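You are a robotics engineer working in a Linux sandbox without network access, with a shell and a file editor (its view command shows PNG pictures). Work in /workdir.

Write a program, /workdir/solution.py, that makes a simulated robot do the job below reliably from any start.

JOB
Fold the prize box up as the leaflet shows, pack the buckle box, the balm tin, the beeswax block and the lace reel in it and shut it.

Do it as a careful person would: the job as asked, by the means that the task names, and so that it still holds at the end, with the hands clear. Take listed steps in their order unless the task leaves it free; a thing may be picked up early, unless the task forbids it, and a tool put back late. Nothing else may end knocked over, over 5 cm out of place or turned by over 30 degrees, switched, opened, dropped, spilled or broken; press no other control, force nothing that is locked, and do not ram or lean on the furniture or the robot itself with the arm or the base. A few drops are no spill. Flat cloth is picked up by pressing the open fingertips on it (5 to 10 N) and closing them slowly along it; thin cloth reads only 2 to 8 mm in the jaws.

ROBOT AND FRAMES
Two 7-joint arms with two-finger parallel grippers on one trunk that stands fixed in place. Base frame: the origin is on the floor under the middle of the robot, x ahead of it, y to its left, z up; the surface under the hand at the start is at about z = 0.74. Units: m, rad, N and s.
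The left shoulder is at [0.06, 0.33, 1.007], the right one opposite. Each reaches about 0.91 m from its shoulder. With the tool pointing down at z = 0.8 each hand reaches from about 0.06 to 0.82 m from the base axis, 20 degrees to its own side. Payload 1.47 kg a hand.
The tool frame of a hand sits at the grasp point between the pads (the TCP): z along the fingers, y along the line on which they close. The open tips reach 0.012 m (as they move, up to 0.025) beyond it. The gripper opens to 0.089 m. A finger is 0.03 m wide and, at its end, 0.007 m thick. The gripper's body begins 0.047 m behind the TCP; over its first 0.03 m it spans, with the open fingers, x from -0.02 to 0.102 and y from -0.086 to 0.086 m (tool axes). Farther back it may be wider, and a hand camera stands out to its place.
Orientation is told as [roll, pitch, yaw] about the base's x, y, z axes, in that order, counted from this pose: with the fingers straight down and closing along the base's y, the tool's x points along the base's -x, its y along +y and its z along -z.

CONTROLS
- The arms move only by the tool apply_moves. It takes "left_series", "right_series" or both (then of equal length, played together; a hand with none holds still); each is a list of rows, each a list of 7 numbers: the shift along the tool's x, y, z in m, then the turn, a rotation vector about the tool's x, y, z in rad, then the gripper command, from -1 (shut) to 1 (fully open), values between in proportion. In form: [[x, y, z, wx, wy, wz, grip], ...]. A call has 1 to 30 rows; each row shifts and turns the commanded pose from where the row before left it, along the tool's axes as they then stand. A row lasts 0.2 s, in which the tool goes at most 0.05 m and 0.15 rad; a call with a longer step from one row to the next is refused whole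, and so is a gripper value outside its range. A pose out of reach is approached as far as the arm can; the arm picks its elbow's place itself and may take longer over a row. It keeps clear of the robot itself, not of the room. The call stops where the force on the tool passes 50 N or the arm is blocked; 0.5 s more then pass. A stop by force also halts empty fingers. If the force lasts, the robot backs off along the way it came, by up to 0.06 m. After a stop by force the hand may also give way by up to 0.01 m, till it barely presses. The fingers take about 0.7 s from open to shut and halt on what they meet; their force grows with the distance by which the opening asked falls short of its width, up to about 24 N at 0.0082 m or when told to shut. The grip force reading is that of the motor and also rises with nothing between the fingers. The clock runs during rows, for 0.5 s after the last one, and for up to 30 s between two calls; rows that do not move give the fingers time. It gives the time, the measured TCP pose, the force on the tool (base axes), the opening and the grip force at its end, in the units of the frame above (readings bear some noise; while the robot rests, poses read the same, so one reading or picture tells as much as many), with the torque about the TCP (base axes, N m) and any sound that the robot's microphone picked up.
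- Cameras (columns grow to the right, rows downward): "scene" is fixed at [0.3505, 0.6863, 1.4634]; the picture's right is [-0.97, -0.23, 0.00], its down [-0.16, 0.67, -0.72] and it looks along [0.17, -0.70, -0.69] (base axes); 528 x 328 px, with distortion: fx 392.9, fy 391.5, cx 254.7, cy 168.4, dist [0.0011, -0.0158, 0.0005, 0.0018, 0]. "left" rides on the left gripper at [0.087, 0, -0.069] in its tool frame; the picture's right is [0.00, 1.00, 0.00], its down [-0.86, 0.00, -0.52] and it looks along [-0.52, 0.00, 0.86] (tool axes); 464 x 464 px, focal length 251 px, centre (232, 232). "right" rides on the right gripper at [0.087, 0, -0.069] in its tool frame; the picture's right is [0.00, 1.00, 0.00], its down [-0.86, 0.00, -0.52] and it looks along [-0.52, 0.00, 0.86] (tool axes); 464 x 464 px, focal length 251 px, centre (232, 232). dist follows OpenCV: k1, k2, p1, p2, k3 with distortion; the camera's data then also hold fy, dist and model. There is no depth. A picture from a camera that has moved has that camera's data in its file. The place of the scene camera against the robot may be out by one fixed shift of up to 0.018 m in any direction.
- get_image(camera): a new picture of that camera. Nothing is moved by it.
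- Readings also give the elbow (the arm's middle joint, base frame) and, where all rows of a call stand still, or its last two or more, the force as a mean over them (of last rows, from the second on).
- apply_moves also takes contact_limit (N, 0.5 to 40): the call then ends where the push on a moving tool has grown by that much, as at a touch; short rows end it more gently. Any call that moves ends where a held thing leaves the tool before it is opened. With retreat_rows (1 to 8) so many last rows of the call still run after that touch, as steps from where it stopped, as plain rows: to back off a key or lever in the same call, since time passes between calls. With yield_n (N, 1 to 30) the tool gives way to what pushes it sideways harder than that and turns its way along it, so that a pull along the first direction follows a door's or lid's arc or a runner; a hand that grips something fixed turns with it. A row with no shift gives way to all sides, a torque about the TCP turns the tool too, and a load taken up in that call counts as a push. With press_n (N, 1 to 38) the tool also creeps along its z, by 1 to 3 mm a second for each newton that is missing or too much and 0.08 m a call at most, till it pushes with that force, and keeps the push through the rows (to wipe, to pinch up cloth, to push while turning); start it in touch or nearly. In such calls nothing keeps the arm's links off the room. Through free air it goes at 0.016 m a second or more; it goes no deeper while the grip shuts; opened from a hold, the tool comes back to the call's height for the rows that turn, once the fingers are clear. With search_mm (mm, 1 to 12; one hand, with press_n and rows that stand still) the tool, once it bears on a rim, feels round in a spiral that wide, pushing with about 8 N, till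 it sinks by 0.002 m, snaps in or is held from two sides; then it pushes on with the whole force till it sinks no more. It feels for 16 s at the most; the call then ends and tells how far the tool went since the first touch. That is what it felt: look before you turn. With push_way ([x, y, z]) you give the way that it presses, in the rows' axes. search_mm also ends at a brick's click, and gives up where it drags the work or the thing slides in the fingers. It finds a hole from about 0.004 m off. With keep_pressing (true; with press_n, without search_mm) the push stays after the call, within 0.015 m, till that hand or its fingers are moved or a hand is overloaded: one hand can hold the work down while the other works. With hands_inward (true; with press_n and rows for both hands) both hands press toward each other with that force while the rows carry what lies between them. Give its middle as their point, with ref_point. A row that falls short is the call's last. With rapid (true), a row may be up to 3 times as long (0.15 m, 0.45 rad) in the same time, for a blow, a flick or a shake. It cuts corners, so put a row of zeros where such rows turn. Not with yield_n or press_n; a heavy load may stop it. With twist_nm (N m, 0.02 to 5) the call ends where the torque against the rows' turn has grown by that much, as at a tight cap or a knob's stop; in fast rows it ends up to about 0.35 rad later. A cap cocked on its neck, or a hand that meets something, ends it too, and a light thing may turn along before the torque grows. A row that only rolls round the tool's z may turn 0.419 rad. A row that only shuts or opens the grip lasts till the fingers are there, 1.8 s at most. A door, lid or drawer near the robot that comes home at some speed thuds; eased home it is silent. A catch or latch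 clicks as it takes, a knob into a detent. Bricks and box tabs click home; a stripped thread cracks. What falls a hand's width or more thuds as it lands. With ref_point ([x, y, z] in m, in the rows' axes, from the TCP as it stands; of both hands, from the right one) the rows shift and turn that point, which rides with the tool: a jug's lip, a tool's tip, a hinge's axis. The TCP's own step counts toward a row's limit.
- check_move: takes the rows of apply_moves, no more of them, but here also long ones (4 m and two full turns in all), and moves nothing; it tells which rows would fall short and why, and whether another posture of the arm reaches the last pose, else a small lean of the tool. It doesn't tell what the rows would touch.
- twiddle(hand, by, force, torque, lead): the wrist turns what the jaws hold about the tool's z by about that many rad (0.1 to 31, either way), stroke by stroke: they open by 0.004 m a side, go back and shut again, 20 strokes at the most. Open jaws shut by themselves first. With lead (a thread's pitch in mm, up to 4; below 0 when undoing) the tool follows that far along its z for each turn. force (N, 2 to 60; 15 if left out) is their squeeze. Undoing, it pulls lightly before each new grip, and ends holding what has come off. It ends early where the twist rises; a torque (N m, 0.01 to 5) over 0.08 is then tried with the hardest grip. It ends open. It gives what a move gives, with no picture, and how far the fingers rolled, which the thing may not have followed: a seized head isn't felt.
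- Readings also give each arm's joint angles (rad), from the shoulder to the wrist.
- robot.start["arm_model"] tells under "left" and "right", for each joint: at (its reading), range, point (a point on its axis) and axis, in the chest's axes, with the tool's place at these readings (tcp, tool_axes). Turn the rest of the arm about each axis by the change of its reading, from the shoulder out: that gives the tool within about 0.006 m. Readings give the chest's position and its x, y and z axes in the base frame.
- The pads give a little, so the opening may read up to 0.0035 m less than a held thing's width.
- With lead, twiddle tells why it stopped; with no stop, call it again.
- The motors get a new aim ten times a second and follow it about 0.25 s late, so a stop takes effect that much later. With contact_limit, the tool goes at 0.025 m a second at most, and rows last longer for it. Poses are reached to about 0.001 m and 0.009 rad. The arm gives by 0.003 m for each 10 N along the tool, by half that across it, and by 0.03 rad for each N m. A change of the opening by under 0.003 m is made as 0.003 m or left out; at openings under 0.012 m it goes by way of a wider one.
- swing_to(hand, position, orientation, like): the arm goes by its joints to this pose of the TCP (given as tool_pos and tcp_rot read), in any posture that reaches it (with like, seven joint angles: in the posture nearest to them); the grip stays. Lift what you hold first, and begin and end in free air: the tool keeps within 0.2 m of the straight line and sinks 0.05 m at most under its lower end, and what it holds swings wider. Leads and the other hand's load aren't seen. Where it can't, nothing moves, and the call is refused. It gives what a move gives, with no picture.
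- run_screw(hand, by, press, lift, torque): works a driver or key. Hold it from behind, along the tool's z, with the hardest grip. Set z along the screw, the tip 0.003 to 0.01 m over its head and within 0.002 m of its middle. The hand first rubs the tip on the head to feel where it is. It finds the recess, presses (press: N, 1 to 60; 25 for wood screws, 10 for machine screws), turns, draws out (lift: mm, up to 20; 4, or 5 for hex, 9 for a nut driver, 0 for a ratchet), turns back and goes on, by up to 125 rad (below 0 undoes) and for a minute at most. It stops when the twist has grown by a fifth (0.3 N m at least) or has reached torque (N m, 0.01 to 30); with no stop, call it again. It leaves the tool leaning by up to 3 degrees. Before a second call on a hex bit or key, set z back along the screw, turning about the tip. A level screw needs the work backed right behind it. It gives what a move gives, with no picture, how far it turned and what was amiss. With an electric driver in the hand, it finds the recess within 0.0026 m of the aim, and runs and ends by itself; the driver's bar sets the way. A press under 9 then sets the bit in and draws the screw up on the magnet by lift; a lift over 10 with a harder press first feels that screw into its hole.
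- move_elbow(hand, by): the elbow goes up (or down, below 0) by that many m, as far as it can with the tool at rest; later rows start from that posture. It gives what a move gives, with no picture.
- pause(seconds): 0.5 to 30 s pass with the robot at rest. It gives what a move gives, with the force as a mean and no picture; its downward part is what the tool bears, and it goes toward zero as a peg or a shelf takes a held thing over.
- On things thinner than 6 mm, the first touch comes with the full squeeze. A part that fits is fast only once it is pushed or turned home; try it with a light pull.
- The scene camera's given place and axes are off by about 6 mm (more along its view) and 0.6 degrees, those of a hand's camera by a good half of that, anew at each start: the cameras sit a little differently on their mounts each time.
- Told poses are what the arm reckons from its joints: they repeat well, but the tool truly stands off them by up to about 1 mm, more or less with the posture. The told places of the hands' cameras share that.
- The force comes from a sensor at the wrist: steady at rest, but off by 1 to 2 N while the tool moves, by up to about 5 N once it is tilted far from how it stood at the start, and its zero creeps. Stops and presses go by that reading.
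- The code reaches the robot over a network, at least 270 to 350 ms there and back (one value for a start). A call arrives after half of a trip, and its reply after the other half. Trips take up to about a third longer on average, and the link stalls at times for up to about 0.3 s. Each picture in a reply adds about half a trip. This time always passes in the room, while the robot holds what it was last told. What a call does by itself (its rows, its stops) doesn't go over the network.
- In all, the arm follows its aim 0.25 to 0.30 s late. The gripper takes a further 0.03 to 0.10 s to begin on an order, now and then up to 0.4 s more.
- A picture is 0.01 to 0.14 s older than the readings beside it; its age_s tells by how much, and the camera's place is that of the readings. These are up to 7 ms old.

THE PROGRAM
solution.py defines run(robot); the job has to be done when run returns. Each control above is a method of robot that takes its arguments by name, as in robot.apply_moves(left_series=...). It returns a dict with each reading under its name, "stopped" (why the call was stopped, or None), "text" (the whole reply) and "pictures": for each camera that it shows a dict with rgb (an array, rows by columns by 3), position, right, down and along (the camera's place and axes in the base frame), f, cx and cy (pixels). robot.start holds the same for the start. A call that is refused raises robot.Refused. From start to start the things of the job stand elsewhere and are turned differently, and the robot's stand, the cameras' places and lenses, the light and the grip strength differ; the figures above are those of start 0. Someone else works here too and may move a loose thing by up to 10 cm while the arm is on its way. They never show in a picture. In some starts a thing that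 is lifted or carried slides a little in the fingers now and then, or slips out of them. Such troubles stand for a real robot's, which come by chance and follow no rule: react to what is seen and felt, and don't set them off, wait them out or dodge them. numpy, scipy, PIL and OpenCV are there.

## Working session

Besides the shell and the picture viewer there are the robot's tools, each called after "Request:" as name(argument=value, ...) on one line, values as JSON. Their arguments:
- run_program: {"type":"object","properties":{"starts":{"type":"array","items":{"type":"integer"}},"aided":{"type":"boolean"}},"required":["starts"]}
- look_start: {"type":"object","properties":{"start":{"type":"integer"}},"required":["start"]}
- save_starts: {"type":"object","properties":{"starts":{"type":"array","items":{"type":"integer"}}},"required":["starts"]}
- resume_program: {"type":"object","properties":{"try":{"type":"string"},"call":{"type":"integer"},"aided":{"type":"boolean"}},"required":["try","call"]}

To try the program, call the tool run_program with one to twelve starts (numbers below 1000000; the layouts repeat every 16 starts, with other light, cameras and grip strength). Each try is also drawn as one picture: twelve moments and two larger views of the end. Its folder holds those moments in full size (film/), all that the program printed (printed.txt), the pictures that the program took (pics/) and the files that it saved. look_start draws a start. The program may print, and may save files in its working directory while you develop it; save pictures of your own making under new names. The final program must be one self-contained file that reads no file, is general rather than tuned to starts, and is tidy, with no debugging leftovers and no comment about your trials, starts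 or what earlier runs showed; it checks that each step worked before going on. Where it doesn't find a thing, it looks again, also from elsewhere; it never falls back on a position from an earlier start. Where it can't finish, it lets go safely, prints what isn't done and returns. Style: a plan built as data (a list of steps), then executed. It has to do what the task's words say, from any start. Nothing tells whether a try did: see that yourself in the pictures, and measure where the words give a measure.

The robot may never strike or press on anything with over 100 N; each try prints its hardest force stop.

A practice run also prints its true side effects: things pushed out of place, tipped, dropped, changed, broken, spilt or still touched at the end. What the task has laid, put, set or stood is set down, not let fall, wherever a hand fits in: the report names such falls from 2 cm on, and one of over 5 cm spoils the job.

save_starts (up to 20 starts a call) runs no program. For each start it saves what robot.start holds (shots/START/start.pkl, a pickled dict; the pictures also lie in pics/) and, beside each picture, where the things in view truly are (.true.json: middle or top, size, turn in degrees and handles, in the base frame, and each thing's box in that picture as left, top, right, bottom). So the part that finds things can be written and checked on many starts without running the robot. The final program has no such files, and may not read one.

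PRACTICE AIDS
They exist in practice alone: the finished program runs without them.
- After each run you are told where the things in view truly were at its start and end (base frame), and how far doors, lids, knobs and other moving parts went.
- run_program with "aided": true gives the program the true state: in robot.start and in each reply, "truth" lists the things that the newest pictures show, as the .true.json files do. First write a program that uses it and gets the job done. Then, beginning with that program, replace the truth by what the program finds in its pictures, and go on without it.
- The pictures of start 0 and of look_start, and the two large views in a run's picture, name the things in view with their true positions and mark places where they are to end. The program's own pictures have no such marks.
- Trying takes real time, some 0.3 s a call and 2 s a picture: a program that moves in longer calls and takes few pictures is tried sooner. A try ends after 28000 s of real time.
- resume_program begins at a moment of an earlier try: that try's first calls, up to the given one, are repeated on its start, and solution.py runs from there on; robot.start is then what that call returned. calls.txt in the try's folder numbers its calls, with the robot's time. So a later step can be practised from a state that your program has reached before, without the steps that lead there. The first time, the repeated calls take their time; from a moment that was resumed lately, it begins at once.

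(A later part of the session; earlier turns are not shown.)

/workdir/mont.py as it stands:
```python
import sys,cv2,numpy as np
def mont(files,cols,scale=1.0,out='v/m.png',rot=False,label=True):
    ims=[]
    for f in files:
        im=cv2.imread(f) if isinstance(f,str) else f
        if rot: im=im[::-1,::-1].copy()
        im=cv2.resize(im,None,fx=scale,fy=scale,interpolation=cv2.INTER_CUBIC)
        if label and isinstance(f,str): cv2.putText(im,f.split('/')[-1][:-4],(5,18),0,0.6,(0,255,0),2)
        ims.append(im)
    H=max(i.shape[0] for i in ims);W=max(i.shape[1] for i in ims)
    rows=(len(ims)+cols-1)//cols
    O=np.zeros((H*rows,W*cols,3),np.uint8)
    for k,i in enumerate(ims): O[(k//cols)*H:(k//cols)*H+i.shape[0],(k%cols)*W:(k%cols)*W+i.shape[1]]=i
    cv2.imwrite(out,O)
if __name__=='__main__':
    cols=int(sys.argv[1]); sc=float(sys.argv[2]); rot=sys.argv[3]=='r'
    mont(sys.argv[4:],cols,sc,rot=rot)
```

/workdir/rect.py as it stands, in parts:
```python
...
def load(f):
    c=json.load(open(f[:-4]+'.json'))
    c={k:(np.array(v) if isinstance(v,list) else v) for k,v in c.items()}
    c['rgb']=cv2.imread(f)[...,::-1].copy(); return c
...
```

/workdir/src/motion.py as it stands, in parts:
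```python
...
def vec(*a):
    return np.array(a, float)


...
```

Request:
run_program(starts=[16,17,18,19,20,21,22,23], aided=true)

```text
start 16: the program ran to its end; ended at 8 s after 7 calls; force stops 0; side effects: none; picture: runs/047_start16/film.png
truly, at the start (base frame, m): prize box middle [0.533, -0.099, 0.741], turned -129.0 degrees; buckle box middle [0.447, 0.22, 0.762], turned 69.0 degrees; prize box inside top [0.534, -0.1, 0.743], turned -129.0 degrees; balm tin middle [0.55, 0.18, 0.762], turned 69.0 degrees; beeswax block middle [0.586, 0.273, 0.761], turned 69.0 degrees; lace reel middle [0.483, 0.313, 0.762], turned 69.0 degrees; small prize board middle [0.512, 0.248, 0.746], turned 69.0 degrees; prize box right side middle [0.459, -0.189, 0.741], turned to 0.0 degrees (shut 90.0, open 0.0); prize box right front ear middle [0.38, -0.124, 0.741], turned to -0.0 degrees (shut 90.0, open 0.0); prize box front wall middle [0.454, -0.035, 0.741], turned to -0.0 degrees (shut 90.0, open 0.0); prize box wall top middle [0.433, -0.018, 0.741], turned to -0.0 degrees (shut 90.0, open 0.0); prize box inner wall middle [0.411, 0.0, 0.741], turned to -0.0 degrees (shut 90.0, open 0.0); prize box right back ear middle [0.537, -0.253, 0.741], turned to 0.0 degrees (shut 90.0, open 0.0); prize box back wall middle [0.611, -0.163, 0.741], turned to -0.0 degrees (shut 90.0, open 0.0); prize box left side middle [0.606, -0.009, 0.741], turned to 0.0 degrees (shut 90.0, open 0.0); prize box left front ear middle [0.527, 0.055, 0.741], turned to -0.0 degrees (shut 90.0, open 0.0)
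truly, at the end (base frame, m): prize box middle [0.533, -0.099, 0.741], turned -129.0 degrees; buckle box middle [0.447, 0.22, 0.762], turned 69.0 degrees; prize box inside top [0.534, -0.1, 0.743], turned -129.0 degrees; balm tin middle [0.55, 0.18, 0.762], turned 69.0 degrees; beeswax block middle [0.586, 0.273, 0.761], turned 69.0 degrees; lace reel middle [0.483, 0.313, 0.762], turned 69.0 degrees; prize box right back ear middle [0.537, -0.253, 0.741], turned to 0.0 degrees (shut 90.0, open 0.0); small prize board middle [0.512, 0.248, 0.746], turned 69.0 degrees; prize box right lid wing middle [0.621, -0.308, 0.741], turned to 0.0 degrees (shut 90.0, open 0.0); prize box back wall middle [0.611, -0.163, 0.741], turned to -0.0 degrees (shut 90.0, open 0.0); prize box lid middle [0.686, -0.224, 0.741], turned to 0.0 degrees (shut 90.0, open 0.0); prize box right side middle [0.459, -0.189, 0.741], turned to 0.0 degrees (shut 90.0, open 0.0); prize box left front ear middle [0.527, 0.055, 0.741], turned to -0.0 degrees (shut 90.0, open 0.0); prize box lid flap middle [0.756, -0.282, 0.741], turned to 0.0 degrees (shut 90.0, open 0.0); prize box left lid wing middle [0.755, -0.144, 0.741], turned to 0.0 degrees (shut 90.0, open 0.0); prize box left back ear middle [0.684, -0.073, 0.741], turned to 0.0 degrees (shut 90.0, open 0.0)
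truly, parts that move: prize box right side turns from 90 (shut) to 0 (open) degrees: 0 at the start, 0 to 0 on the way, 0 at the end; prize box right front ear turns from 90 (shut) to 0 (open) degrees: -0 at the start, -0 to -0 on the way, -0 at the end; prize box front wall turns from 90 (shut) to 0 (open) degrees: -0 at the start, -0 to -0 on the way, -0 at the end; prize box wall top turns from 90 (shut) to 0 (open) degrees: -0 at the start, -0 to -0 on the way, -0 at the end; prize box inner wall turns from 90 (shut) to 0 (open) degrees: -0 at the start, -0 to -0 on the way, -0 at the end; prize box right back ear turns from 90 (shut) to 0 (open) degrees: 0 at the start, 0 to 0 on the way, 0 at the end; prize box back wall turns from 90 (shut) to 0 (open) degrees: -0 at the start, -0 to -0 on the way, -0 at the end; prize box left side turns from 90 (shut) to 0 (open) degrees: 0 at the start, 0 to 0 on the way, 0 at the end

start 17: the program ran to its end; ended at 7 s after 7 calls; force stops 0; side effects: none; picture: runs/047_start17/film.png
truly, at the start (base frame, m): prize box middle [0.475, -0.101, 0.741], turned -73.0 degrees; buckle box middle [0.593, 0.257, 0.762], turned -73.0 degrees; prize box inside top [0.477, -0.1, 0.743], turned -73.0 degrees; balm tin middle [0.488, 0.224, 0.762], turned -73.0 degrees; beeswax block middle [0.518, 0.129, 0.761], turned -73.0 degrees; lace reel middle [0.623, 0.162, 0.762], turned -73.0 degrees; prize box front wall middle [0.378, -0.131, 0.741], turned to -0.0 degrees (shut 90.0, open 0.0); prize box wall top middle [0.352, -0.139, 0.741], turned to -0.0 degrees (shut 90.0, open 0.0); prize box right side middle [0.51, -0.212, 0.741], turned to 0.0 degrees (shut 90.0, open 0.0); prize box inner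 wall middle [0.326, -0.147, 0.741], turned to -0.0 degrees (shut 90.0, open 0.0); prize box right front ear middle [0.412, -0.242, 0.741], turned to -0.0 degrees (shut 90.0, open 0.0); prize box left side middle [0.441, 0.01, 0.741], turned to 0.0 degrees (shut 90.0, open 0.0); prize box back wall middle [0.572, -0.071, 0.741], turned to -0.0 degrees (shut 90.0, open 0.0); prize box left front ear middle [0.343, -0.021, 0.741], turned to -0.0 degrees (shut 90.0, open 0.0); prize box right back ear middle [0.606, -0.182, 0.741], turned to 0.0 degrees (shut 90.0, open 0.0); prize box left back ear middle [0.537, 0.04, 0.741], turned to 0.0 degrees (shut 90.0, open 0.0)
truly, at the end (base frame, m): prize box middle [0.475, -0.101, 0.741], turned -73.0 degrees; buckle box middle [0.593, 0.257, 0.762], turned -73.0 degrees; prize box inside top [0.477, -0.1, 0.743], turned -73.0 degrees; balm tin middle [0.488, 0.224, 0.762], turned -73.0 degrees; beeswax block middle [0.518, 0.129, 0.761], turned -73.0 degrees; lace reel middle [0.623, 0.162, 0.762], turned -73.0 degrees; small prize board middle [0.56, 0.194, 0.746], turned -73.0 degrees; prize box right back ear middle [0.606, -0.182, 0.741], turned to 0.0 degrees (shut 90.0, open 0.0); prize box right side middle [0.51, -0.212, 0.741], turned to 0.0 degrees (shut 90.0, open 0.0); prize box left lid wing middle [0.635, 0.06, 0.741], turned to 0.0 degrees (shut 90.0, open 0.0); prize box right lid wing middle [0.698, -0.142, 0.741], turned to 0.0 degrees (shut 90.0, open 0.0); prize box right front ear middle [0.412, -0.242, 0.741], turned to -0.0 degrees (shut 90.0, open 0.0); prize box left back ear middle [0.537, 0.04, 0.741], turned to 0.0 degrees (shut 90.0, open 0.0); prize box back wall middle [0.572, -0.071,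 0.741], turned to -0.0 degrees (shut 90.0, open 0.0); prize box lid middle [0.664, -0.042, 0.741], turned to 0.0 degrees (shut 90.0, open 0.0); prize box front wall middle [0.378, -0.131, 0.741], turned to -0.0 degrees (shut 90.0, open 0.0)
truly, parts that move: prize box front wall turns from 90 (shut) to 0 (open) degrees: -0 at the start, -0 to -0 on the way, -0 at the end; prize box wall top turns from 90 (shut) to 0 (open) degrees: -0 at the start, -0 to -0 on the way, -0 at the end; prize box right side turns from 90 (shut) to 0 (open) degrees: 0 at the start, 0 to 0 on the way, 0 at the end; prize box inner wall turns from 90 (shut) to 0 (open) degrees: -0 at the start, -0 to -0 on the way, -0 at the end; prize box right front ear turns from 90 (shut) to 0 (open) degrees: -0 at the start, -0 to -0 on the way, -0 at the end; prize box left side turns from 90 (shut) to 0 (open) degrees: 0 at the start, 0 to 0 on the way, 0 at the end; prize box back wall turns from 90 (shut) to 0 (open) degrees: -0 at the start, -0 to -0 on the way, -0 at the end; prize box left front ear turns from 90 (shut) to 0 (open) degrees: -0 at the start, -0 to -0 on the way, -0 at the end

start 18: the program ran to its end; ended at 7 s after 7 calls; force stops 0; side effects: none; picture: runs/047_start18/film.png
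truly, at the start (base frame, m): prize box middle [0.481, -0.193, 0.741], turned -109.0 degrees; buckle box middle [0.438, 0.113, 0.762], turned 73.0 degrees; prize box inside top [0.483, -0.194, 0.743], turned -109.0 degrees; balm tin middle [0.543, 0.082, 0.762], turned 73.0 degrees; beeswax block middle [0.572, 0.177, 0.761], turned 73.0 degrees; lace reel middle [0.467, 0.209, 0.762], turned 73.0 degrees; small prize board middle [0.5, 0.147, 0.746], turned 73.0 degrees; prize box front wall middle [0.386, -0.16, 0.741], turned to -0.0 degrees (shut 90.0, open 0.0); prize box wall top middle [0.359, -0.151, 0.741], turned to -0.0 degrees (shut 90.0, open 0.0); prize box right front ear middle [0.347, -0.27, 0.741], turned to -0.0 degrees (shut 90.0, open 0.0); prize box inner wall middle [0.333, -0.142, 0.741], turned to 0.0 degrees (shut 90.0, open 0.0); prize box right side middle [0.443, -0.303, 0.741], turned to 0.0 degrees (shut 90.0, open 0.0); prize box left front ear middle [0.422, -0.05, 0.741], turned to -0.0 degrees (shut 90.0, open 0.0); prize box left side middle [0.519, -0.084, 0.741], turned to 0.0 degrees (shut 90.0, open 0.0); prize box back wall middle [0.577, -0.226, 0.741], turned to -0.0 degrees (shut 90.0, open 0.0); prize box right back ear middle [0.539, -0.336, 0.741], turned to 0.0 degrees (shut 90.0, open 0.0)
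truly, at the end (base frame, m): prize box middle [0.481, -0.193, 0.741], turned -109.0 degrees; buckle box middle [0.438, 0.113, 0.762], turned 73.0 degrees; prize box inside top [0.483, -0.194, 0.743], turned -109.0 degrees; balm tin middle [0.543, 0.082, 0.762], turned 73.0 degrees; beeswax block middle [0.572, 0.177, 0.761], turned 73.0 degrees; lace reel middle [0.467, 0.209, 0.762], turned 73.0 degrees; prize box back wall middle [0.577, -0.226, 0.741], turned to -0.0 degrees (shut 90.0, open 0.0); small prize board middle [0.5, 0.147, 0.746], turned 73.0 degrees; prize box right back ear middle [0.539, -0.336, 0.741], turned to 0.0 degrees (shut 90.0, open 0.0); prize box lid middle [0.668, -0.258, 0.741], turned to 0.0 degrees (shut 90.0, open 0.0); prize box right lid wing middle [0.636, -0.359, 0.741], turned to 0.0 degrees (shut 90.0, open 0.0); prize box right side middle [0.443, -0.303, 0.741], turned to 0.0 degrees (shut 90.0, open 0.0); prize box left back ear middle [0.614, -0.117, 0.741], turned to 0.0 degrees (shut 90.0, open 0.0); prize box left lid wing middle [0.705, -0.159, 0.741], turned to 0.0 degrees (shut 90.0, open 0.0); prize box lid flap middle [0.754, -0.288, 0.741], turned to 0.0 degrees (shut 90.0, open 0.0); prize box left side middle [0.519, -0.084, 0.741], turned to 0.0 degrees (shut 90.0, open 0.0)
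truly, parts that move: prize box front wall turns from 90 (shut) to 0 (open) degrees: -0 at the start, -0 to -0 on the way, -0 at the end; prize box wall top turns from 90 (shut) to 0 (open) degrees: -0 at the start, -0 to -0 on the way, -0 at the end; prize box right front ear turns from 90 (shut) to 0 (open) degrees: -0 at the start, -0 to -0 on the way, -0 at the end; prize box inner wall turns from 90 (shut) to 0 (open) degrees: 0 at the start, 0 to 0 on the way, 0 at the end; prize box right side turns from 90 (shut) to 0 (open) degrees: 0 at the start, 0 to 0 on the way, 0 at the end; prize box left front ear turns from 90 (shut) to 0 (open) degrees: -0 at the start, -0 to -0 on the way, -0 at the end; prize box left side turns from 90 (shut) to 0 (open) degrees: 0 at the start, 0 to 0 on the way, 0 at the end; prize box back wall turns from 90 (shut) to 0 (open) degrees: -0 at the start, -0 to -0 on the way, -0 at the end

start 19: the program ran to its end; ended at 7 s after 7 calls; force stops 0; side effects: none; picture: runs/047_start19/film.png
truly, at the start (base frame, m): prize box middle [0.57, -0.238, 0.741], turned -166.0 degrees; buckle box middle [0.661, 0.116, 0.762], turned -180.0 degrees; prize box inside top [0.571, -0.24, 0.743], turned -166.0 degrees; balm tin middle [0.661, 0.226, 0.762], turned -180.0 degrees; beeswax block middle [0.561, 0.226, 0.761], turned -180.0 degrees; lace reel middle [0.561, 0.116, 0.762], turned -180.0 degrees; prize box right front ear middle [0.433, -0.167, 0.741], turned to -0.0 degrees (shut 90.0, open 0.0); prize box right side middle [0.458, -0.267, 0.741], turned to 0.0 degrees (shut 90.0, open 0.0); prize box front wall middle [0.545, -0.14, 0.741], turned to -0.0 degrees (shut 90.0, open 0.0);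 prize box wall top middle [0.538, -0.113, 0.741], turned to -0.0 degrees (shut 90.0, open 0.0); prize box inner wall middle [0.532, -0.086, 0.741], turned to -0.0 degrees (shut 90.0, open 0.0); small prize board middle [0.611, 0.166, 0.746], turned -180.0 degrees; prize box right back ear middle [0.482, -0.364, 0.741], turned to 0.0 degrees (shut 90.0, open 0.0); prize box back wall middle [0.595, -0.336, 0.741], turned to -0.0 degrees (shut 90.0, open 0.0); prize box left front ear middle [0.658, -0.11, 0.741], turned to -0.0 degrees (shut 90.0, open 0.0); prize box left side middle [0.683, -0.21, 0.741], turned to 0.0 degrees (shut 90.0, open 0.0)
truly, at the end (base frame, m): prize box middle [0.57, -0.238, 0.741], turned -166.0 degrees; buckle box middle [0.661, 0.116, 0.762], turned -180.0 degrees; prize box inside top [0.571, -0.24, 0.743], turned -166.0 degrees; balm tin middle [0.661, 0.226, 0.762], turned -180.0 degrees; beeswax block middle [0.561, 0.226, 0.761], turned -180.0 degrees; lace reel middle [0.561, 0.116, 0.762], turned -180.0 degrees; small prize board middle [0.611, 0.166, 0.746], turned -180.0 degrees; prize box back wall middle [0.595, -0.336, 0.741], turned to -0.0 degrees (shut 90.0, open 0.0); prize box left side middle [0.683, -0.21, 0.741], turned to 0.0 degrees (shut 90.0, open 0.0); prize box right side middle [0.458, -0.267, 0.741], turned to 0.0 degrees (shut 90.0, open 0.0); prize box front wall middle [0.545, -0.14, 0.741], turned to -0.0 degrees (shut 90.0, open 0.0); prize box left back ear middle [0.707, -0.307, 0.741], turned to 0.0 degrees (shut 90.0, open 0.0); prize box right back ear middle [0.482, -0.364, 0.741], turned to 0.0 degrees (shut 90.0, open 0.0); prize box wall top middle [0.538, -0.113, 0.741], turned to -0.0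 degrees (shut 90.0, open 0.0); prize box left front ear middle [0.658, -0.11, 0.741], turned to -0.0 degrees (shut 90.0, open 0.0); prize box right front ear middle [0.433, -0.167, 0.741], turned to -0.0 degrees (shut 90.0, open 0.0)
truly, parts that move: prize box right front ear turns from 90 (shut) to 0 (open) degrees: -0 at the start, -0 to -0 on the way, -0 at the end; prize box right side turns from 90 (shut) to 0 (open) degrees: 0 at the start, 0 to 0 on the way, 0 at the end; prize box front wall turns from 90 (shut) to 0 (open) degrees: -0 at the start, -0 to -0 on the way, -0 at the end; prize box wall top turns from 90 (shut) to 0 (open) degrees: -0 at the start, -0 to -0 on the way, -0 at the end; prize box inner wall turns from 90 (shut) to 0 (open) degrees: -0 at the start, -0 to -0 on the way, -0 at the end; prize box right back ear turns from 90 (shut) to 0 (open) degrees: 0 at the start, 0 to 0 on the way, 0 at the end; prize box back wall turns from 90 (shut) to 0 (open) degrees: -0 at the start, -0 to -0 on the way, -0 at the end; prize box left front ear turns from 90 (shut) to 0 (open) degrees: -0 at the start, -0 to -0 on the way, -0 at the end

start 20: the program ran to its end; ended at 16 s after 8 calls; force stops 0; side effects: none; picture: runs/047_start20/film.png
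truly, at the start (base frame, m): prize box middle [0.524, -0.051, 0.741], turned -161.0 degrees; buckle box middle [0.615, 0.403, 0.762], turned -39.0 degrees; prize box inside top [0.524, -0.052, 0.743], turned -161.0 degrees; balm tin middle [0.546, 0.317, 0.762], turned -39.0 degrees; beeswax block middle [0.624, 0.255, 0.761], turned -39.0 degrees; lace reel middle [0.693, 0.341, 0.762], turned -39.0 degrees; prize box front wall middle [0.491, 0.045, 0.741], turned to -0.0 degrees (shut 90.0, open 0.0); prize box wall top middle [0.482, 0.071, 0.741], turned to -0.0 degrees (shut 90.0, open 0.0); prize box right front ear middle [0.381, 0.009, 0.741], turned to -0.0 degrees (shut 90.0, open 0.0); prize box right side middle [0.414, -0.088, 0.741], turned to 0.0 degrees (shut 90.0, open 0.0); prize box inner wall middle [0.473, 0.097, 0.741], turned to -0.0 degrees (shut 90.0, open 0.0); prize box left front ear middle [0.6, 0.084, 0.741], turned to -0.0 degrees (shut 90.0, open 0.0); prize box left side middle [0.634, -0.013, 0.741], turned to 0.0 degrees (shut 90.0, open 0.0); prize box back wall middle [0.556, -0.147, 0.741], turned to -0.0 degrees (shut 90.0, open 0.0); prize box right back ear middle [0.447, -0.184, 0.741], turned to 0.0 degrees (shut 90.0, open 0.0); prize box left back ear middle [0.666, -0.109, 0.741], turned to 0.0 degrees (shut 90.0, open 0.0)
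truly, at the end (base frame, m): prize box middle [0.524, -0.051, 0.741], turned -161.0 degrees; buckle box middle [0.615, 0.403, 0.762], turned -39.0 degrees; prize box inside top [0.524, -0.052, 0.743], turned -161.0 degrees; balm tin middle [0.546, 0.317, 0.762], turned -39.0 degrees; beeswax block middle [0.624, 0.255, 0.761], turned -39.0 degrees; lace reel middle [0.693, 0.341, 0.762], turned -39.0 degrees; prize box lid middle [0.588, -0.238, 0.741], turned to 0.0 degrees (shut 90.0, open 0.0); prize box lid flap middle [0.617, -0.324, 0.741], turned to 0.0 degrees (shut 90.0, open 0.0); prize box right lid wing middle [0.488, -0.275, 0.741], turned to 0.0 degrees (shut 90.0, open 0.0); prize box back wall middle [0.556, -0.147, 0.741], turned to -0.0 degrees (shut 90.0, open 0.0); small prize board middle [0.623, 0.333, 0.746], turned -39.0 degrees; prize box left lid wing middle [0.689, -0.206, 0.741], turned to 0.0 degrees (shut 90.0, open 0.0); prize box left front ear middle [0.6, 0.084, 0.741], turned to -0.0 degrees (shut 90.0, open 0.0); prize box right back ear middle [0.447, -0.184, 0.741], turned to 0.0 degrees (shut 90.0, open 0.0); prize box inner wall middle [0.473, 0.097, 0.741], turned to -0.0 degrees (shut 90.0, open 0.0); prize box wall top middle [0.482, 0.071, 0.741], turned to -0.0 degrees (shut 90.0, open 0.0)
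truly, parts that move: prize box front wall turns from 90 (shut) to 0 (open) degrees: -0 at the start, -0 to -0 on the way, -0 at the end; prize box wall top turns from 90 (shut) to 0 (open) degrees: -0 at the start, -0 to -0 on the way, -0 at the end; prize box right front ear turns from 90 (shut) to 0 (open) degrees: -0 at the start, -0 to -0 on the way, -0 at the end; prize box right side turns from 90 (shut) to 0 (open) degrees: 0 at the start, 0 to 0 on the way, 0 at the end; prize box inner wall turns from 90 (shut) to 0 (open) degrees: -0 at the start, -0 to -0 on the way, -0 at the end; prize box left front ear turns from 90 (shut) to 0 (open) degrees: -0 at the start, -0 to -0 on the way, -0 at the end; prize box left side turns from 90 (shut) to 0 (open) degrees: 0 at the start, 0 to 0 on the way, 0 at the end; prize box back wall turns from 90 (shut) to 0 (open) degrees: -0 at the start, -0 to -0 on the way, -0 at the end

start 21: the program ran to its end; ended at 7 s after 7 calls; force stops 0; side effects: none; picture: runs/047_start21/film.png
truly, at the start (base frame, m): prize box middle [0.469, -0.157, 0.741], turned -111.0 degrees; buckle box middle [0.633, 0.221, 0.762], turned -136.0 degrees; prize box inside top [0.47, -0.157, 0.743], turned -111.0 degrees; balm tin middle [0.556, 0.3, 0.762], turned -136.0 degrees; beeswax block middle [0.484, 0.23, 0.761], turned -136.0 degrees; lace reel middle [0.561, 0.151, 0.762], turned -136.0 degrees; prize box front wall middle [0.374, -0.121, 0.741], turned to -0.0 degrees (shut 90.0, open 0.0); prize box left side middle [0.509, -0.048, 0.741], turned to 0.0 degrees (shut 90.0, open 0.0); prize box left front ear middle [0.414, -0.012, 0.741], turned to -0.0 degrees (shut 90.0, open 0.0);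 prize box wall top middle [0.348, -0.111, 0.741], turned to -0.0 degrees (shut 90.0, open 0.0); prize box inner wall middle [0.322, -0.101, 0.741], turned to -0.0 degrees (shut 90.0, open 0.0); prize box back wall middle [0.563, -0.192, 0.741], turned to -0.0 degrees (shut 90.0, open 0.0); prize box left back ear middle [0.604, -0.084, 0.741], turned to 0.0 degrees (shut 90.0, open 0.0); prize box right side middle [0.428, -0.265, 0.741], turned to 0.0 degrees (shut 90.0, open 0.0); prize box right front ear middle [0.332, -0.229, 0.741], turned to -0.0 degrees (shut 90.0, open 0.0); prize box right back ear middle [0.522, -0.301, 0.741], turned to 0.0 degrees (shut 90.0, open 0.0)
truly, at the end (base frame, m): prize box middle [0.469, -0.157, 0.741], turned -111.0 degrees; buckle box middle [0.633, 0.221, 0.762], turned -136.0 degrees; prize box inside top [0.47, -0.157, 0.743], turned -111.0 degrees; balm tin middle [0.556, 0.3, 0.762], turned -136.0 degrees; beeswax block middle [0.484, 0.23, 0.761], turned -136.0 degrees; lace reel middle [0.561, 0.151, 0.762], turned -136.0 degrees; small prize board middle [0.562, 0.222, 0.746], turned -136.0 degrees; prize box back wall middle [0.563, -0.192, 0.741], turned to -0.0 degrees (shut 90.0, open 0.0); prize box right back ear middle [0.522, -0.301, 0.741], turned to 0.0 degrees (shut 90.0, open 0.0); prize box right lid wing middle [0.619, -0.326, 0.741], turned to 0.0 degrees (shut 90.0, open 0.0); prize box lid middle [0.653, -0.226, 0.741], turned to 0.0 degrees (shut 90.0, open 0.0); prize box right side middle [0.428, -0.265, 0.741], turned to 0.0 degrees (shut 90.0, open 0.0); prize box lid flap middle [0.739, -0.258, 0.741], turned to 0.0 degrees (shut 90.0, open 0.0); prize box left lid wing middle [0.693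, -0.128, 0.741], turned to 0.0 degrees (shut 90.0, open 0.0); prize box left back ear middle [0.604, -0.084, 0.741], turned to 0.0 degrees (shut 90.0, open 0.0); box leaflet middle [0.89, -0.218, 0.873], turned -87.0 degrees
truly, parts that move: prize box front wall turns from 90 (shut) to 0 (open) degrees: -0 at the start, -0 to -0 on the way, -0 at the end; prize box left side turns from 90 (shut) to 0 (open) degrees: 0 at the start, 0 to 0 on the way, 0 at the end; prize box left front ear turns from 90 (shut) to 0 (open) degrees: -0 at the start, -0 to -0 on the way, -0 at the end; prize box wall top turns from 90 (shut) to 0 (open) degrees: -0 at the start, -0 to -0 on the way, -0 at the end; prize box inner wall turns from 90 (shut) to 0 (open) degrees: -0 at the start, -0 to -0 on the way, -0 at the end; prize box back wall turns from 90 (shut) to 0 (open) degrees: -0 at the start, -0 to -0 on the way, -0 at the end; prize box left back ear turns from 90 (shut) to 0 (open) degrees: 0 at the start, 0 to 0 on the way, 0 at the end; prize box right side turns from 90 (shut) to 0 (open) degrees: 0 at the start, 0 to 0 on the way, 0 at the end

start 22: the program ran to its end; ended at 7 s after 7 calls; force stops 0; side effects: none; picture: runs/047_start22/film.png
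truly, at the start (base frame, m): prize box middle [0.367, -0.328, 0.741], turned -153.0 degrees; buckle box middle [0.571, 0.062, 0.762], turned -118.0 degrees; prize box inside top [0.368, -0.33, 0.743], turned -153.0 degrees; balm tin middle [0.474, 0.115, 0.762], turned -118.0 degrees; beeswax block middle [0.427, 0.027, 0.761], turned -118.0 degrees; lace reel middle [0.524, -0.026, 0.762], turned -118.0 degrees; prize box left side middle [0.47, -0.275, 0.741], turned to 0.0 degrees (shut 90.0, open 0.0); prize box left back ear middle [0.516, -0.365, 0.741], turned to 0.0 degrees (shut 90.0, open 0.0); prize box back wall middle [0.414, -0.418, 0.741], turned to -0.0 degrees (shut 90.0, open 0.0); prize box left lid wing middle [0.553, -0.458, 0.741], turned to 0.0 degrees (shut 90.0, open 0.0); prize box lid middle [0.458, -0.504, 0.741], turned to 0.0 degrees (shut 90.0, open 0.0); prize box left front ear middle [0.423, -0.184, 0.741], turned to -0.0 degrees (shut 90.0, open 0.0); prize box front wall middle [0.321, -0.238, 0.741], turned to -0.0 degrees (shut 90.0, open 0.0); prize box right back ear middle [0.311, -0.471, 0.741], turned to 0.0 degrees (shut 90.0, open 0.0); prize box right side middle [0.264, -0.382, 0.741], turned to 0.0 degrees (shut 90.0, open 0.0); prize box wall top middle [0.308, -0.214, 0.741], turned to -0.0 degrees (shut 90.0, open 0.0)
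truly, at the end (base frame, m): prize box middle [0.367, -0.328, 0.741], turned -153.0 degrees; buckle box middle [0.571, 0.062, 0.762], turned -118.0 degrees; prize box inside top [0.368, -0.33, 0.743], turned -153.0 degrees; balm tin middle [0.474, 0.115, 0.762], turned -118.0 degrees; beeswax block middle [0.427, 0.027, 0.761], turned -118.0 degrees; lace reel middle [0.524, -0.026, 0.762], turned -118.0 degrees; prize box left side middle [0.47, -0.275, 0.741], turned to 0.0 degrees (shut 90.0, open 0.0); prize box left back ear middle [0.516, -0.365, 0.741], turned to 0.0 degrees (shut 90.0, open 0.0); prize box left front ear middle [0.423, -0.184, 0.741], turned to -0.0 degrees (shut 90.0, open 0.0); small prize board middle [0.503, 0.042, 0.746], turned -118.0 degrees; box leaflet middle [0.87, -0.225, 0.873], turned -97.0 degrees; prize box left lid wing middle [0.553, -0.458, 0.741], turned to 0.0 degrees (shut 90.0, open 0.0); prize box back wall middle [0.414, -0.418, 0.741], turned to -0.0 degrees (shut 90.0, open 0.0); prize box front wall middle [0.321, -0.238, 0.741], turned to -0.0 degrees (shut 90.0, open 0.0); prize box lid middle [0.458, -0.504, 0.741], turned to 0.0 degrees (shut 90.0, open 0.0); prize box wall top middle [0.308, -0.214, 0.741], turned to -0.0 degrees (shut 90.0, open 0.0)
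truly, parts that move: prize box left side turns from 90 (shut) to 0 (open) degrees: 0 at the start, 0 to 0 on the way, 0 at the end; prize box left back ear turns from 90 (shut) to 0 (open) degrees: 0 at the start, 0 to 0 on the way, 0 at the end; prize box back wall turns from 90 (shut) to 0 (open) degrees: -0 at the start, -0 to -0 on the way, -0 at the end; prize box left lid wing turns from 90 (shut) to 0 (open) degrees: 0 at the start, 0 to 0 on the way, 0 at the end; prize box lid turns from 90 (shut) to 0 (open) degrees: 0 at the start, 0 to 0 on the way, 0 at the end; prize box left front ear turns from 90 (shut) to 0 (open) degrees: -0 at the start, -0 to -0 on the way, -0 at the end; prize box front wall turns from 90 (shut) to 0 (open) degrees: -0 at the start, -0 to -0 on the way, -0 at the end; prize box right back ear turns from 90 (shut) to 0 (open) degrees: 0 at the start, 0 to 0 on the way, 0 at the end

start 23: the program ran to its end; ended at 9 s after 7 calls; force stops 0; side effects: none; picture: runs/047_start23/film.png
truly, at the start (base frame, m): prize box middle [0.453, -0.13, 0.741], turned -95.0 degrees; buckle box middle [0.713, 0.156, 0.762], turned -164.0 degrees; prize box inside top [0.455, -0.13, 0.743], turned -95.0 degrees; balm tin middle [0.683, 0.262, 0.762], turned -164.0 degrees; beeswax block middle [0.587, 0.235, 0.761], turned -164.0 degrees; lace reel middle [0.616, 0.129, 0.762], turned -164.0 degrees; prize box front wall middle [0.353, -0.121, 0.741], turned to -0.0 degrees (shut 90.0, open 0.0); prize box wall top middle [0.325, -0.119, 0.741], turned to -0.0 degrees (shut 90.0, open 0.0); prize box left front ear middle [0.362, -0.005, 0.741], turned to -0.0 degrees (shut 90.0, open 0.0); prize box inner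 wall middle [0.298, -0.116, 0.741], turned to -0.0 degrees (shut 90.0, open 0.0); prize box left side middle [0.464, -0.015, 0.741], turned to 0.0 degrees (shut 90.0, open 0.0); prize box right front ear middle [0.341, -0.237, 0.741], turned to -0.0 degrees (shut 90.0, open 0.0); prize box right side middle [0.443, -0.246, 0.741], turned to 0.0 degrees (shut 90.0, open 0.0); prize box back wall middle [0.554, -0.139, 0.741], turned to -0.0 degrees (shut 90.0, open 0.0); prize box left back ear middle [0.564, -0.024, 0.741], turned to 0.0 degrees (shut 90.0, open 0.0); small prize board middle [0.651, 0.191, 0.746], turned -164.0 degrees
truly, at the end (base frame, m): prize box middle [0.453, -0.13, 0.741], turned -95.0 degrees; buckle box middle [0.713, 0.156, 0.762], turned -164.0 degrees; prize box inside top [0.455, -0.13, 0.743], turned -95.0 degrees; balm tin middle [0.683, 0.262, 0.762], turned -164.0 degrees; beeswax block middle [0.587, 0.235, 0.761], turned -164.0 degrees; lace reel middle [0.616, 0.129, 0.762], turned -164.0 degrees; prize box right back ear middle [0.543, -0.255, 0.741], turned to 0.0 degrees (shut 90.0, open 0.0); small prize board middle [0.651, 0.191, 0.746], turned -164.0 degrees; prize box right lid wing middle [0.644, -0.253, 0.741], turned to 0.0 degrees (shut 90.0, open 0.0); prize box back wall middle [0.554, -0.139, 0.741], turned to -0.0 degrees (shut 90.0, open 0.0); prize box lid middle [0.65, -0.148, 0.741], turned to -0.0 degrees (shut 90.0, open 0.0); prize box right side middle [0.443, -0.246, 0.741], turned to 0.0 degrees (shut 90.0, open 0.0); prize box lid flap middle [0.741, -0.156, 0.741], turned to 0.0 degrees (shut 90.0, open 0.0); prize box left back ear middle [0.564, -0.024, 0.741], turned to 0.0 degrees (shut 90.0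, open 0.0); prize box left lid wing middle [0.662, -0.043, 0.741], turned to 0.0 degrees (shut 90.0, open 0.0); prize box right front ear middle [0.341, -0.237, 0.741], turned to -0.0 degrees (shut 90.0, open 0.0)
truly, parts that move: prize box front wall turns from 90 (shut) to 0 (open) degrees: -0 at the start, -0 to -0 on the way, -0 at the end; prize box wall top turns from 90 (shut) to 0 (open) degrees: -0 at the start, -0 to -0 on the way, -0 at the end; prize box left front ear turns from 90 (shut) to 0 (open) degrees: -0 at the start, -0 to -0 on the way, -0 at the end; prize box inner wall turns from 90 (shut) to 0 (open) degrees: -0 at the start, -0 to -0 on the way, -0 at the end; prize box left side turns from 90 (shut) to 0 (open) degrees: 0 at the start, 0 to 0 on the way, 0 at the end; prize box right front ear turns from 90 (shut) to 0 (open) degrees: -0 at the start, -0 to -0 on the way, -0 at the end; prize box right side turns from 90 (shut) to 0 (open) degrees: 0 at the start, 0 to 0 on the way, 0 at the end; prize box back wall turns from 90 (shut) to 0 (open) degrees: -0 at the start, -0 to -0 on the way, -0 at the end
```

```bash
cd /workdir; ls runs | tail -8; ls runs/047*
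```

```text
047_start16
047_start17
047_start18
047_start19
047_start20
047_start21
047_start22
047_start23
runs/047_start16:
calls.txt
film
film.png
pics
poses.txt
printed.txt
solution.py
survey.pkl

runs/047_start17:
calls.txt
film
film.png
pics
poses.txt
printed.txt
solution.py
survey.pkl

runs/047_start18:
calls.txt
film
film.png
pics
poses.txt
printed.txt
solution.py
survey.pkl

runs/047_start19:
calls.txt
film
film.png
pics
poses.txt
printed.txt
solution.py
survey.pkl

runs/047_start20:
calls.txt
film
film.png
pics
poses.txt
printed.txt
solution.py
survey.pkl

runs/047_start21:
calls.txt
film
film.png
pics
poses.txt
printed.txt
solution.py
survey.pkl

runs/047_start22:
calls.txt
film
film.png
pics
poses.txt
printed.txt
solution.py
survey.pkl

runs/047_start23:
calls.txt
film
film.png
pics
poses.txt
printed.txt
solution.py
survey.pkl
```

```bash
cd /workdir; cat > src/see.py <<'EOF'


class View:
    """One picture and the camera that took it."""

    def __init__(self, picture):
        self.rgb = picture["rgb"]
        self.position = 1000 * vec(*picture["position"])
        self.axes = np.array([picture["right"], picture["down"], picture["along"]], float).T
        self.focal, self.centre = picture["f"], vec(picture["cx"], picture["cy"])

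    def pixels(self, points):
        d = (points - self.position) @ self.axes
        return self.focal * d[..., :2] / np.maximum(d[..., 2:], 20.0) + self.centre
EOF
cat > t1.py <<'EOF'
exec(open('src/motion.py').read()); exec(open('src/see.py').read())
import pickle,glob
from mont import mont
ims=[]
for f in sorted(glob.glob('runs/047*/survey.pkl')):
    out,T=pickle.load(open(f,'rb'))
    for c,p,tcp,ax,t in out[:4]: ims.append(p['rgb'][::-1,::-1,::-1].copy())
mont(ims,8,0.5,label=False)
print(out[0][1].keys(), out[4][1].keys())
EOF
python3 t1.py
```

```text
dict_keys(['position', 'right', 'down', 'along', 'f', 'cx', 'cy', 'age_s', 'rgb']) dict_keys(['position', 'right', 'down', 'along', 'f', 'cx', 'cy', 'fy', 'dist', 'model', 'age_s', 'rgb'])
```

View /workdir/v/m.png

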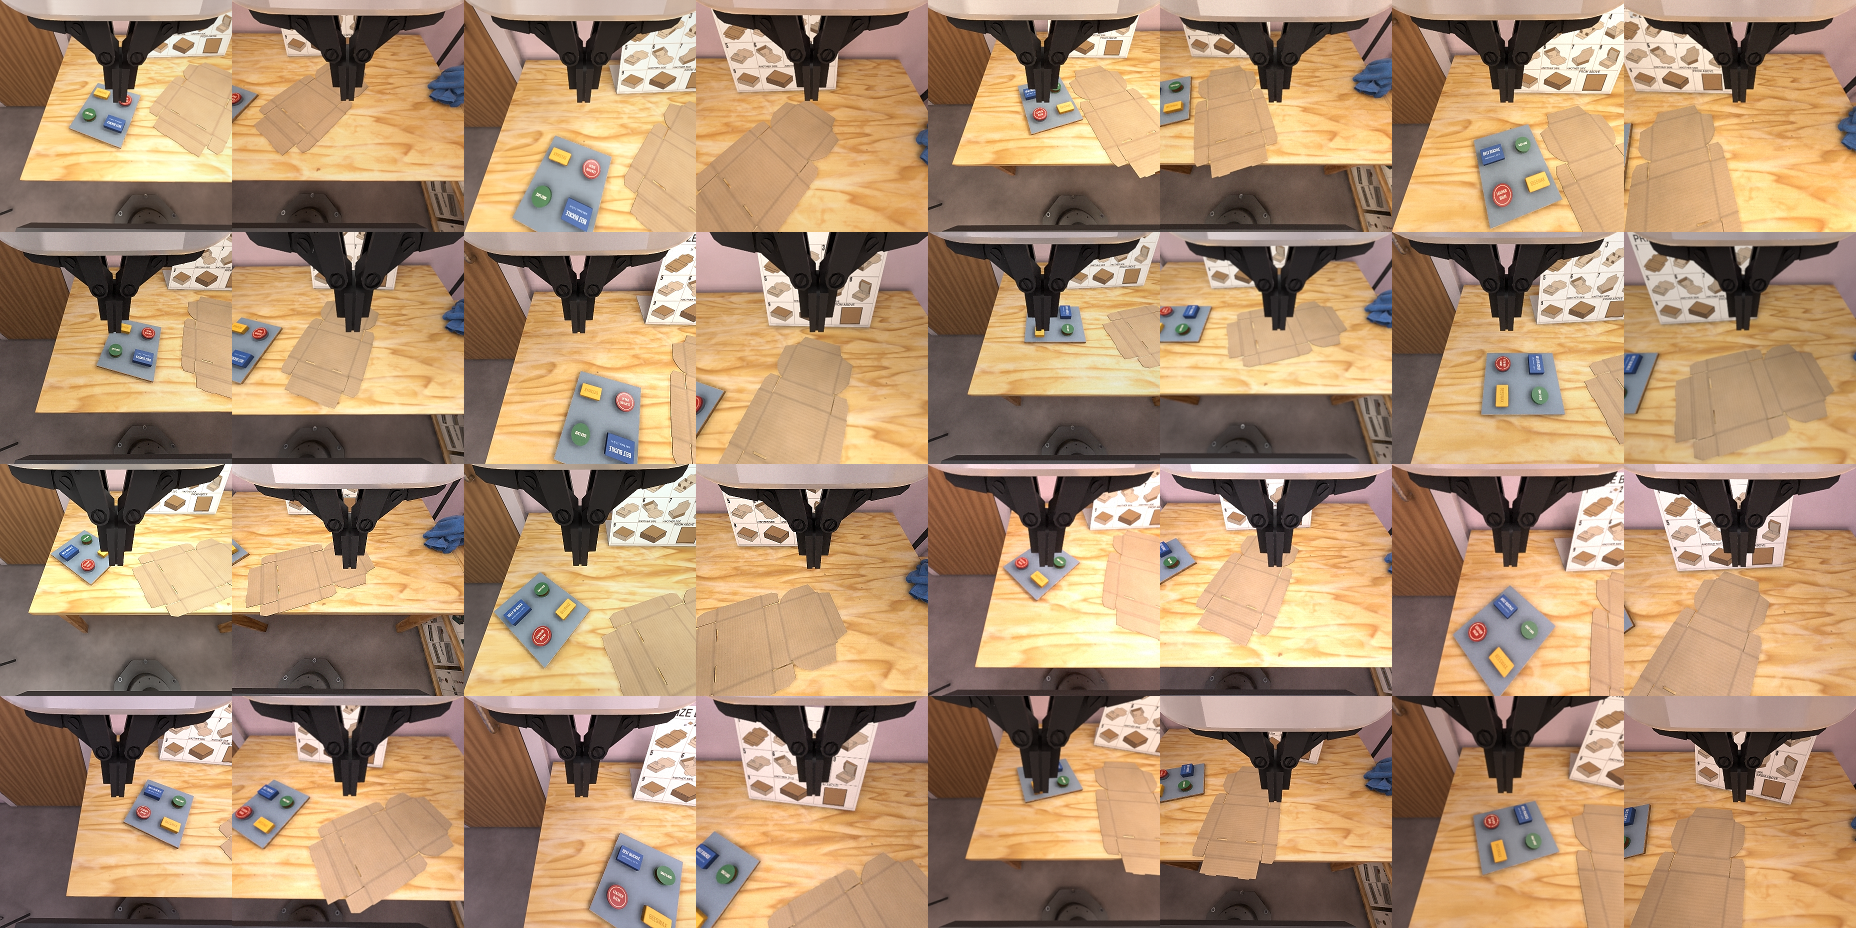

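```bash
cd /workdir; cat > t1.py <<'EOF'
exec(open('src/motion.py').read()); exec(open('src/see.py').read())
import pickle,glob
from mont import mont
ims=[]
for f in sorted(glob.glob('runs/047*/survey.pkl')):
    out,T=pickle.load(open(f,'rb'))
    for c,p,tcp,ax,t in out[:4]:
        a=cv2.GaussianBlur(p['rgb'].astype(np.float32),(0,0),1.0); r,g,b=a[...,0],a[...,1],a[...,2]
        w=r+g*0.5-0.85*b
        brown=(r>g*1.02)&(g>b*1.08)&(r>70)
        ref=np.percentile(w[200:][brown[200:]] if 0 else w[:260][brown[:260]],75)
        v=np.clip((w/ref-0.45)/0.7,0,1)*255
        im=np.dstack([v,v,v]).astype(np.uint8); im[~brown]=(120,0,0)
        ims.append(im[::-1,::-1].copy())
mont(ims,8,0.5,label=False)
EOF
python3 t1.py
```

```text
(no output)
```

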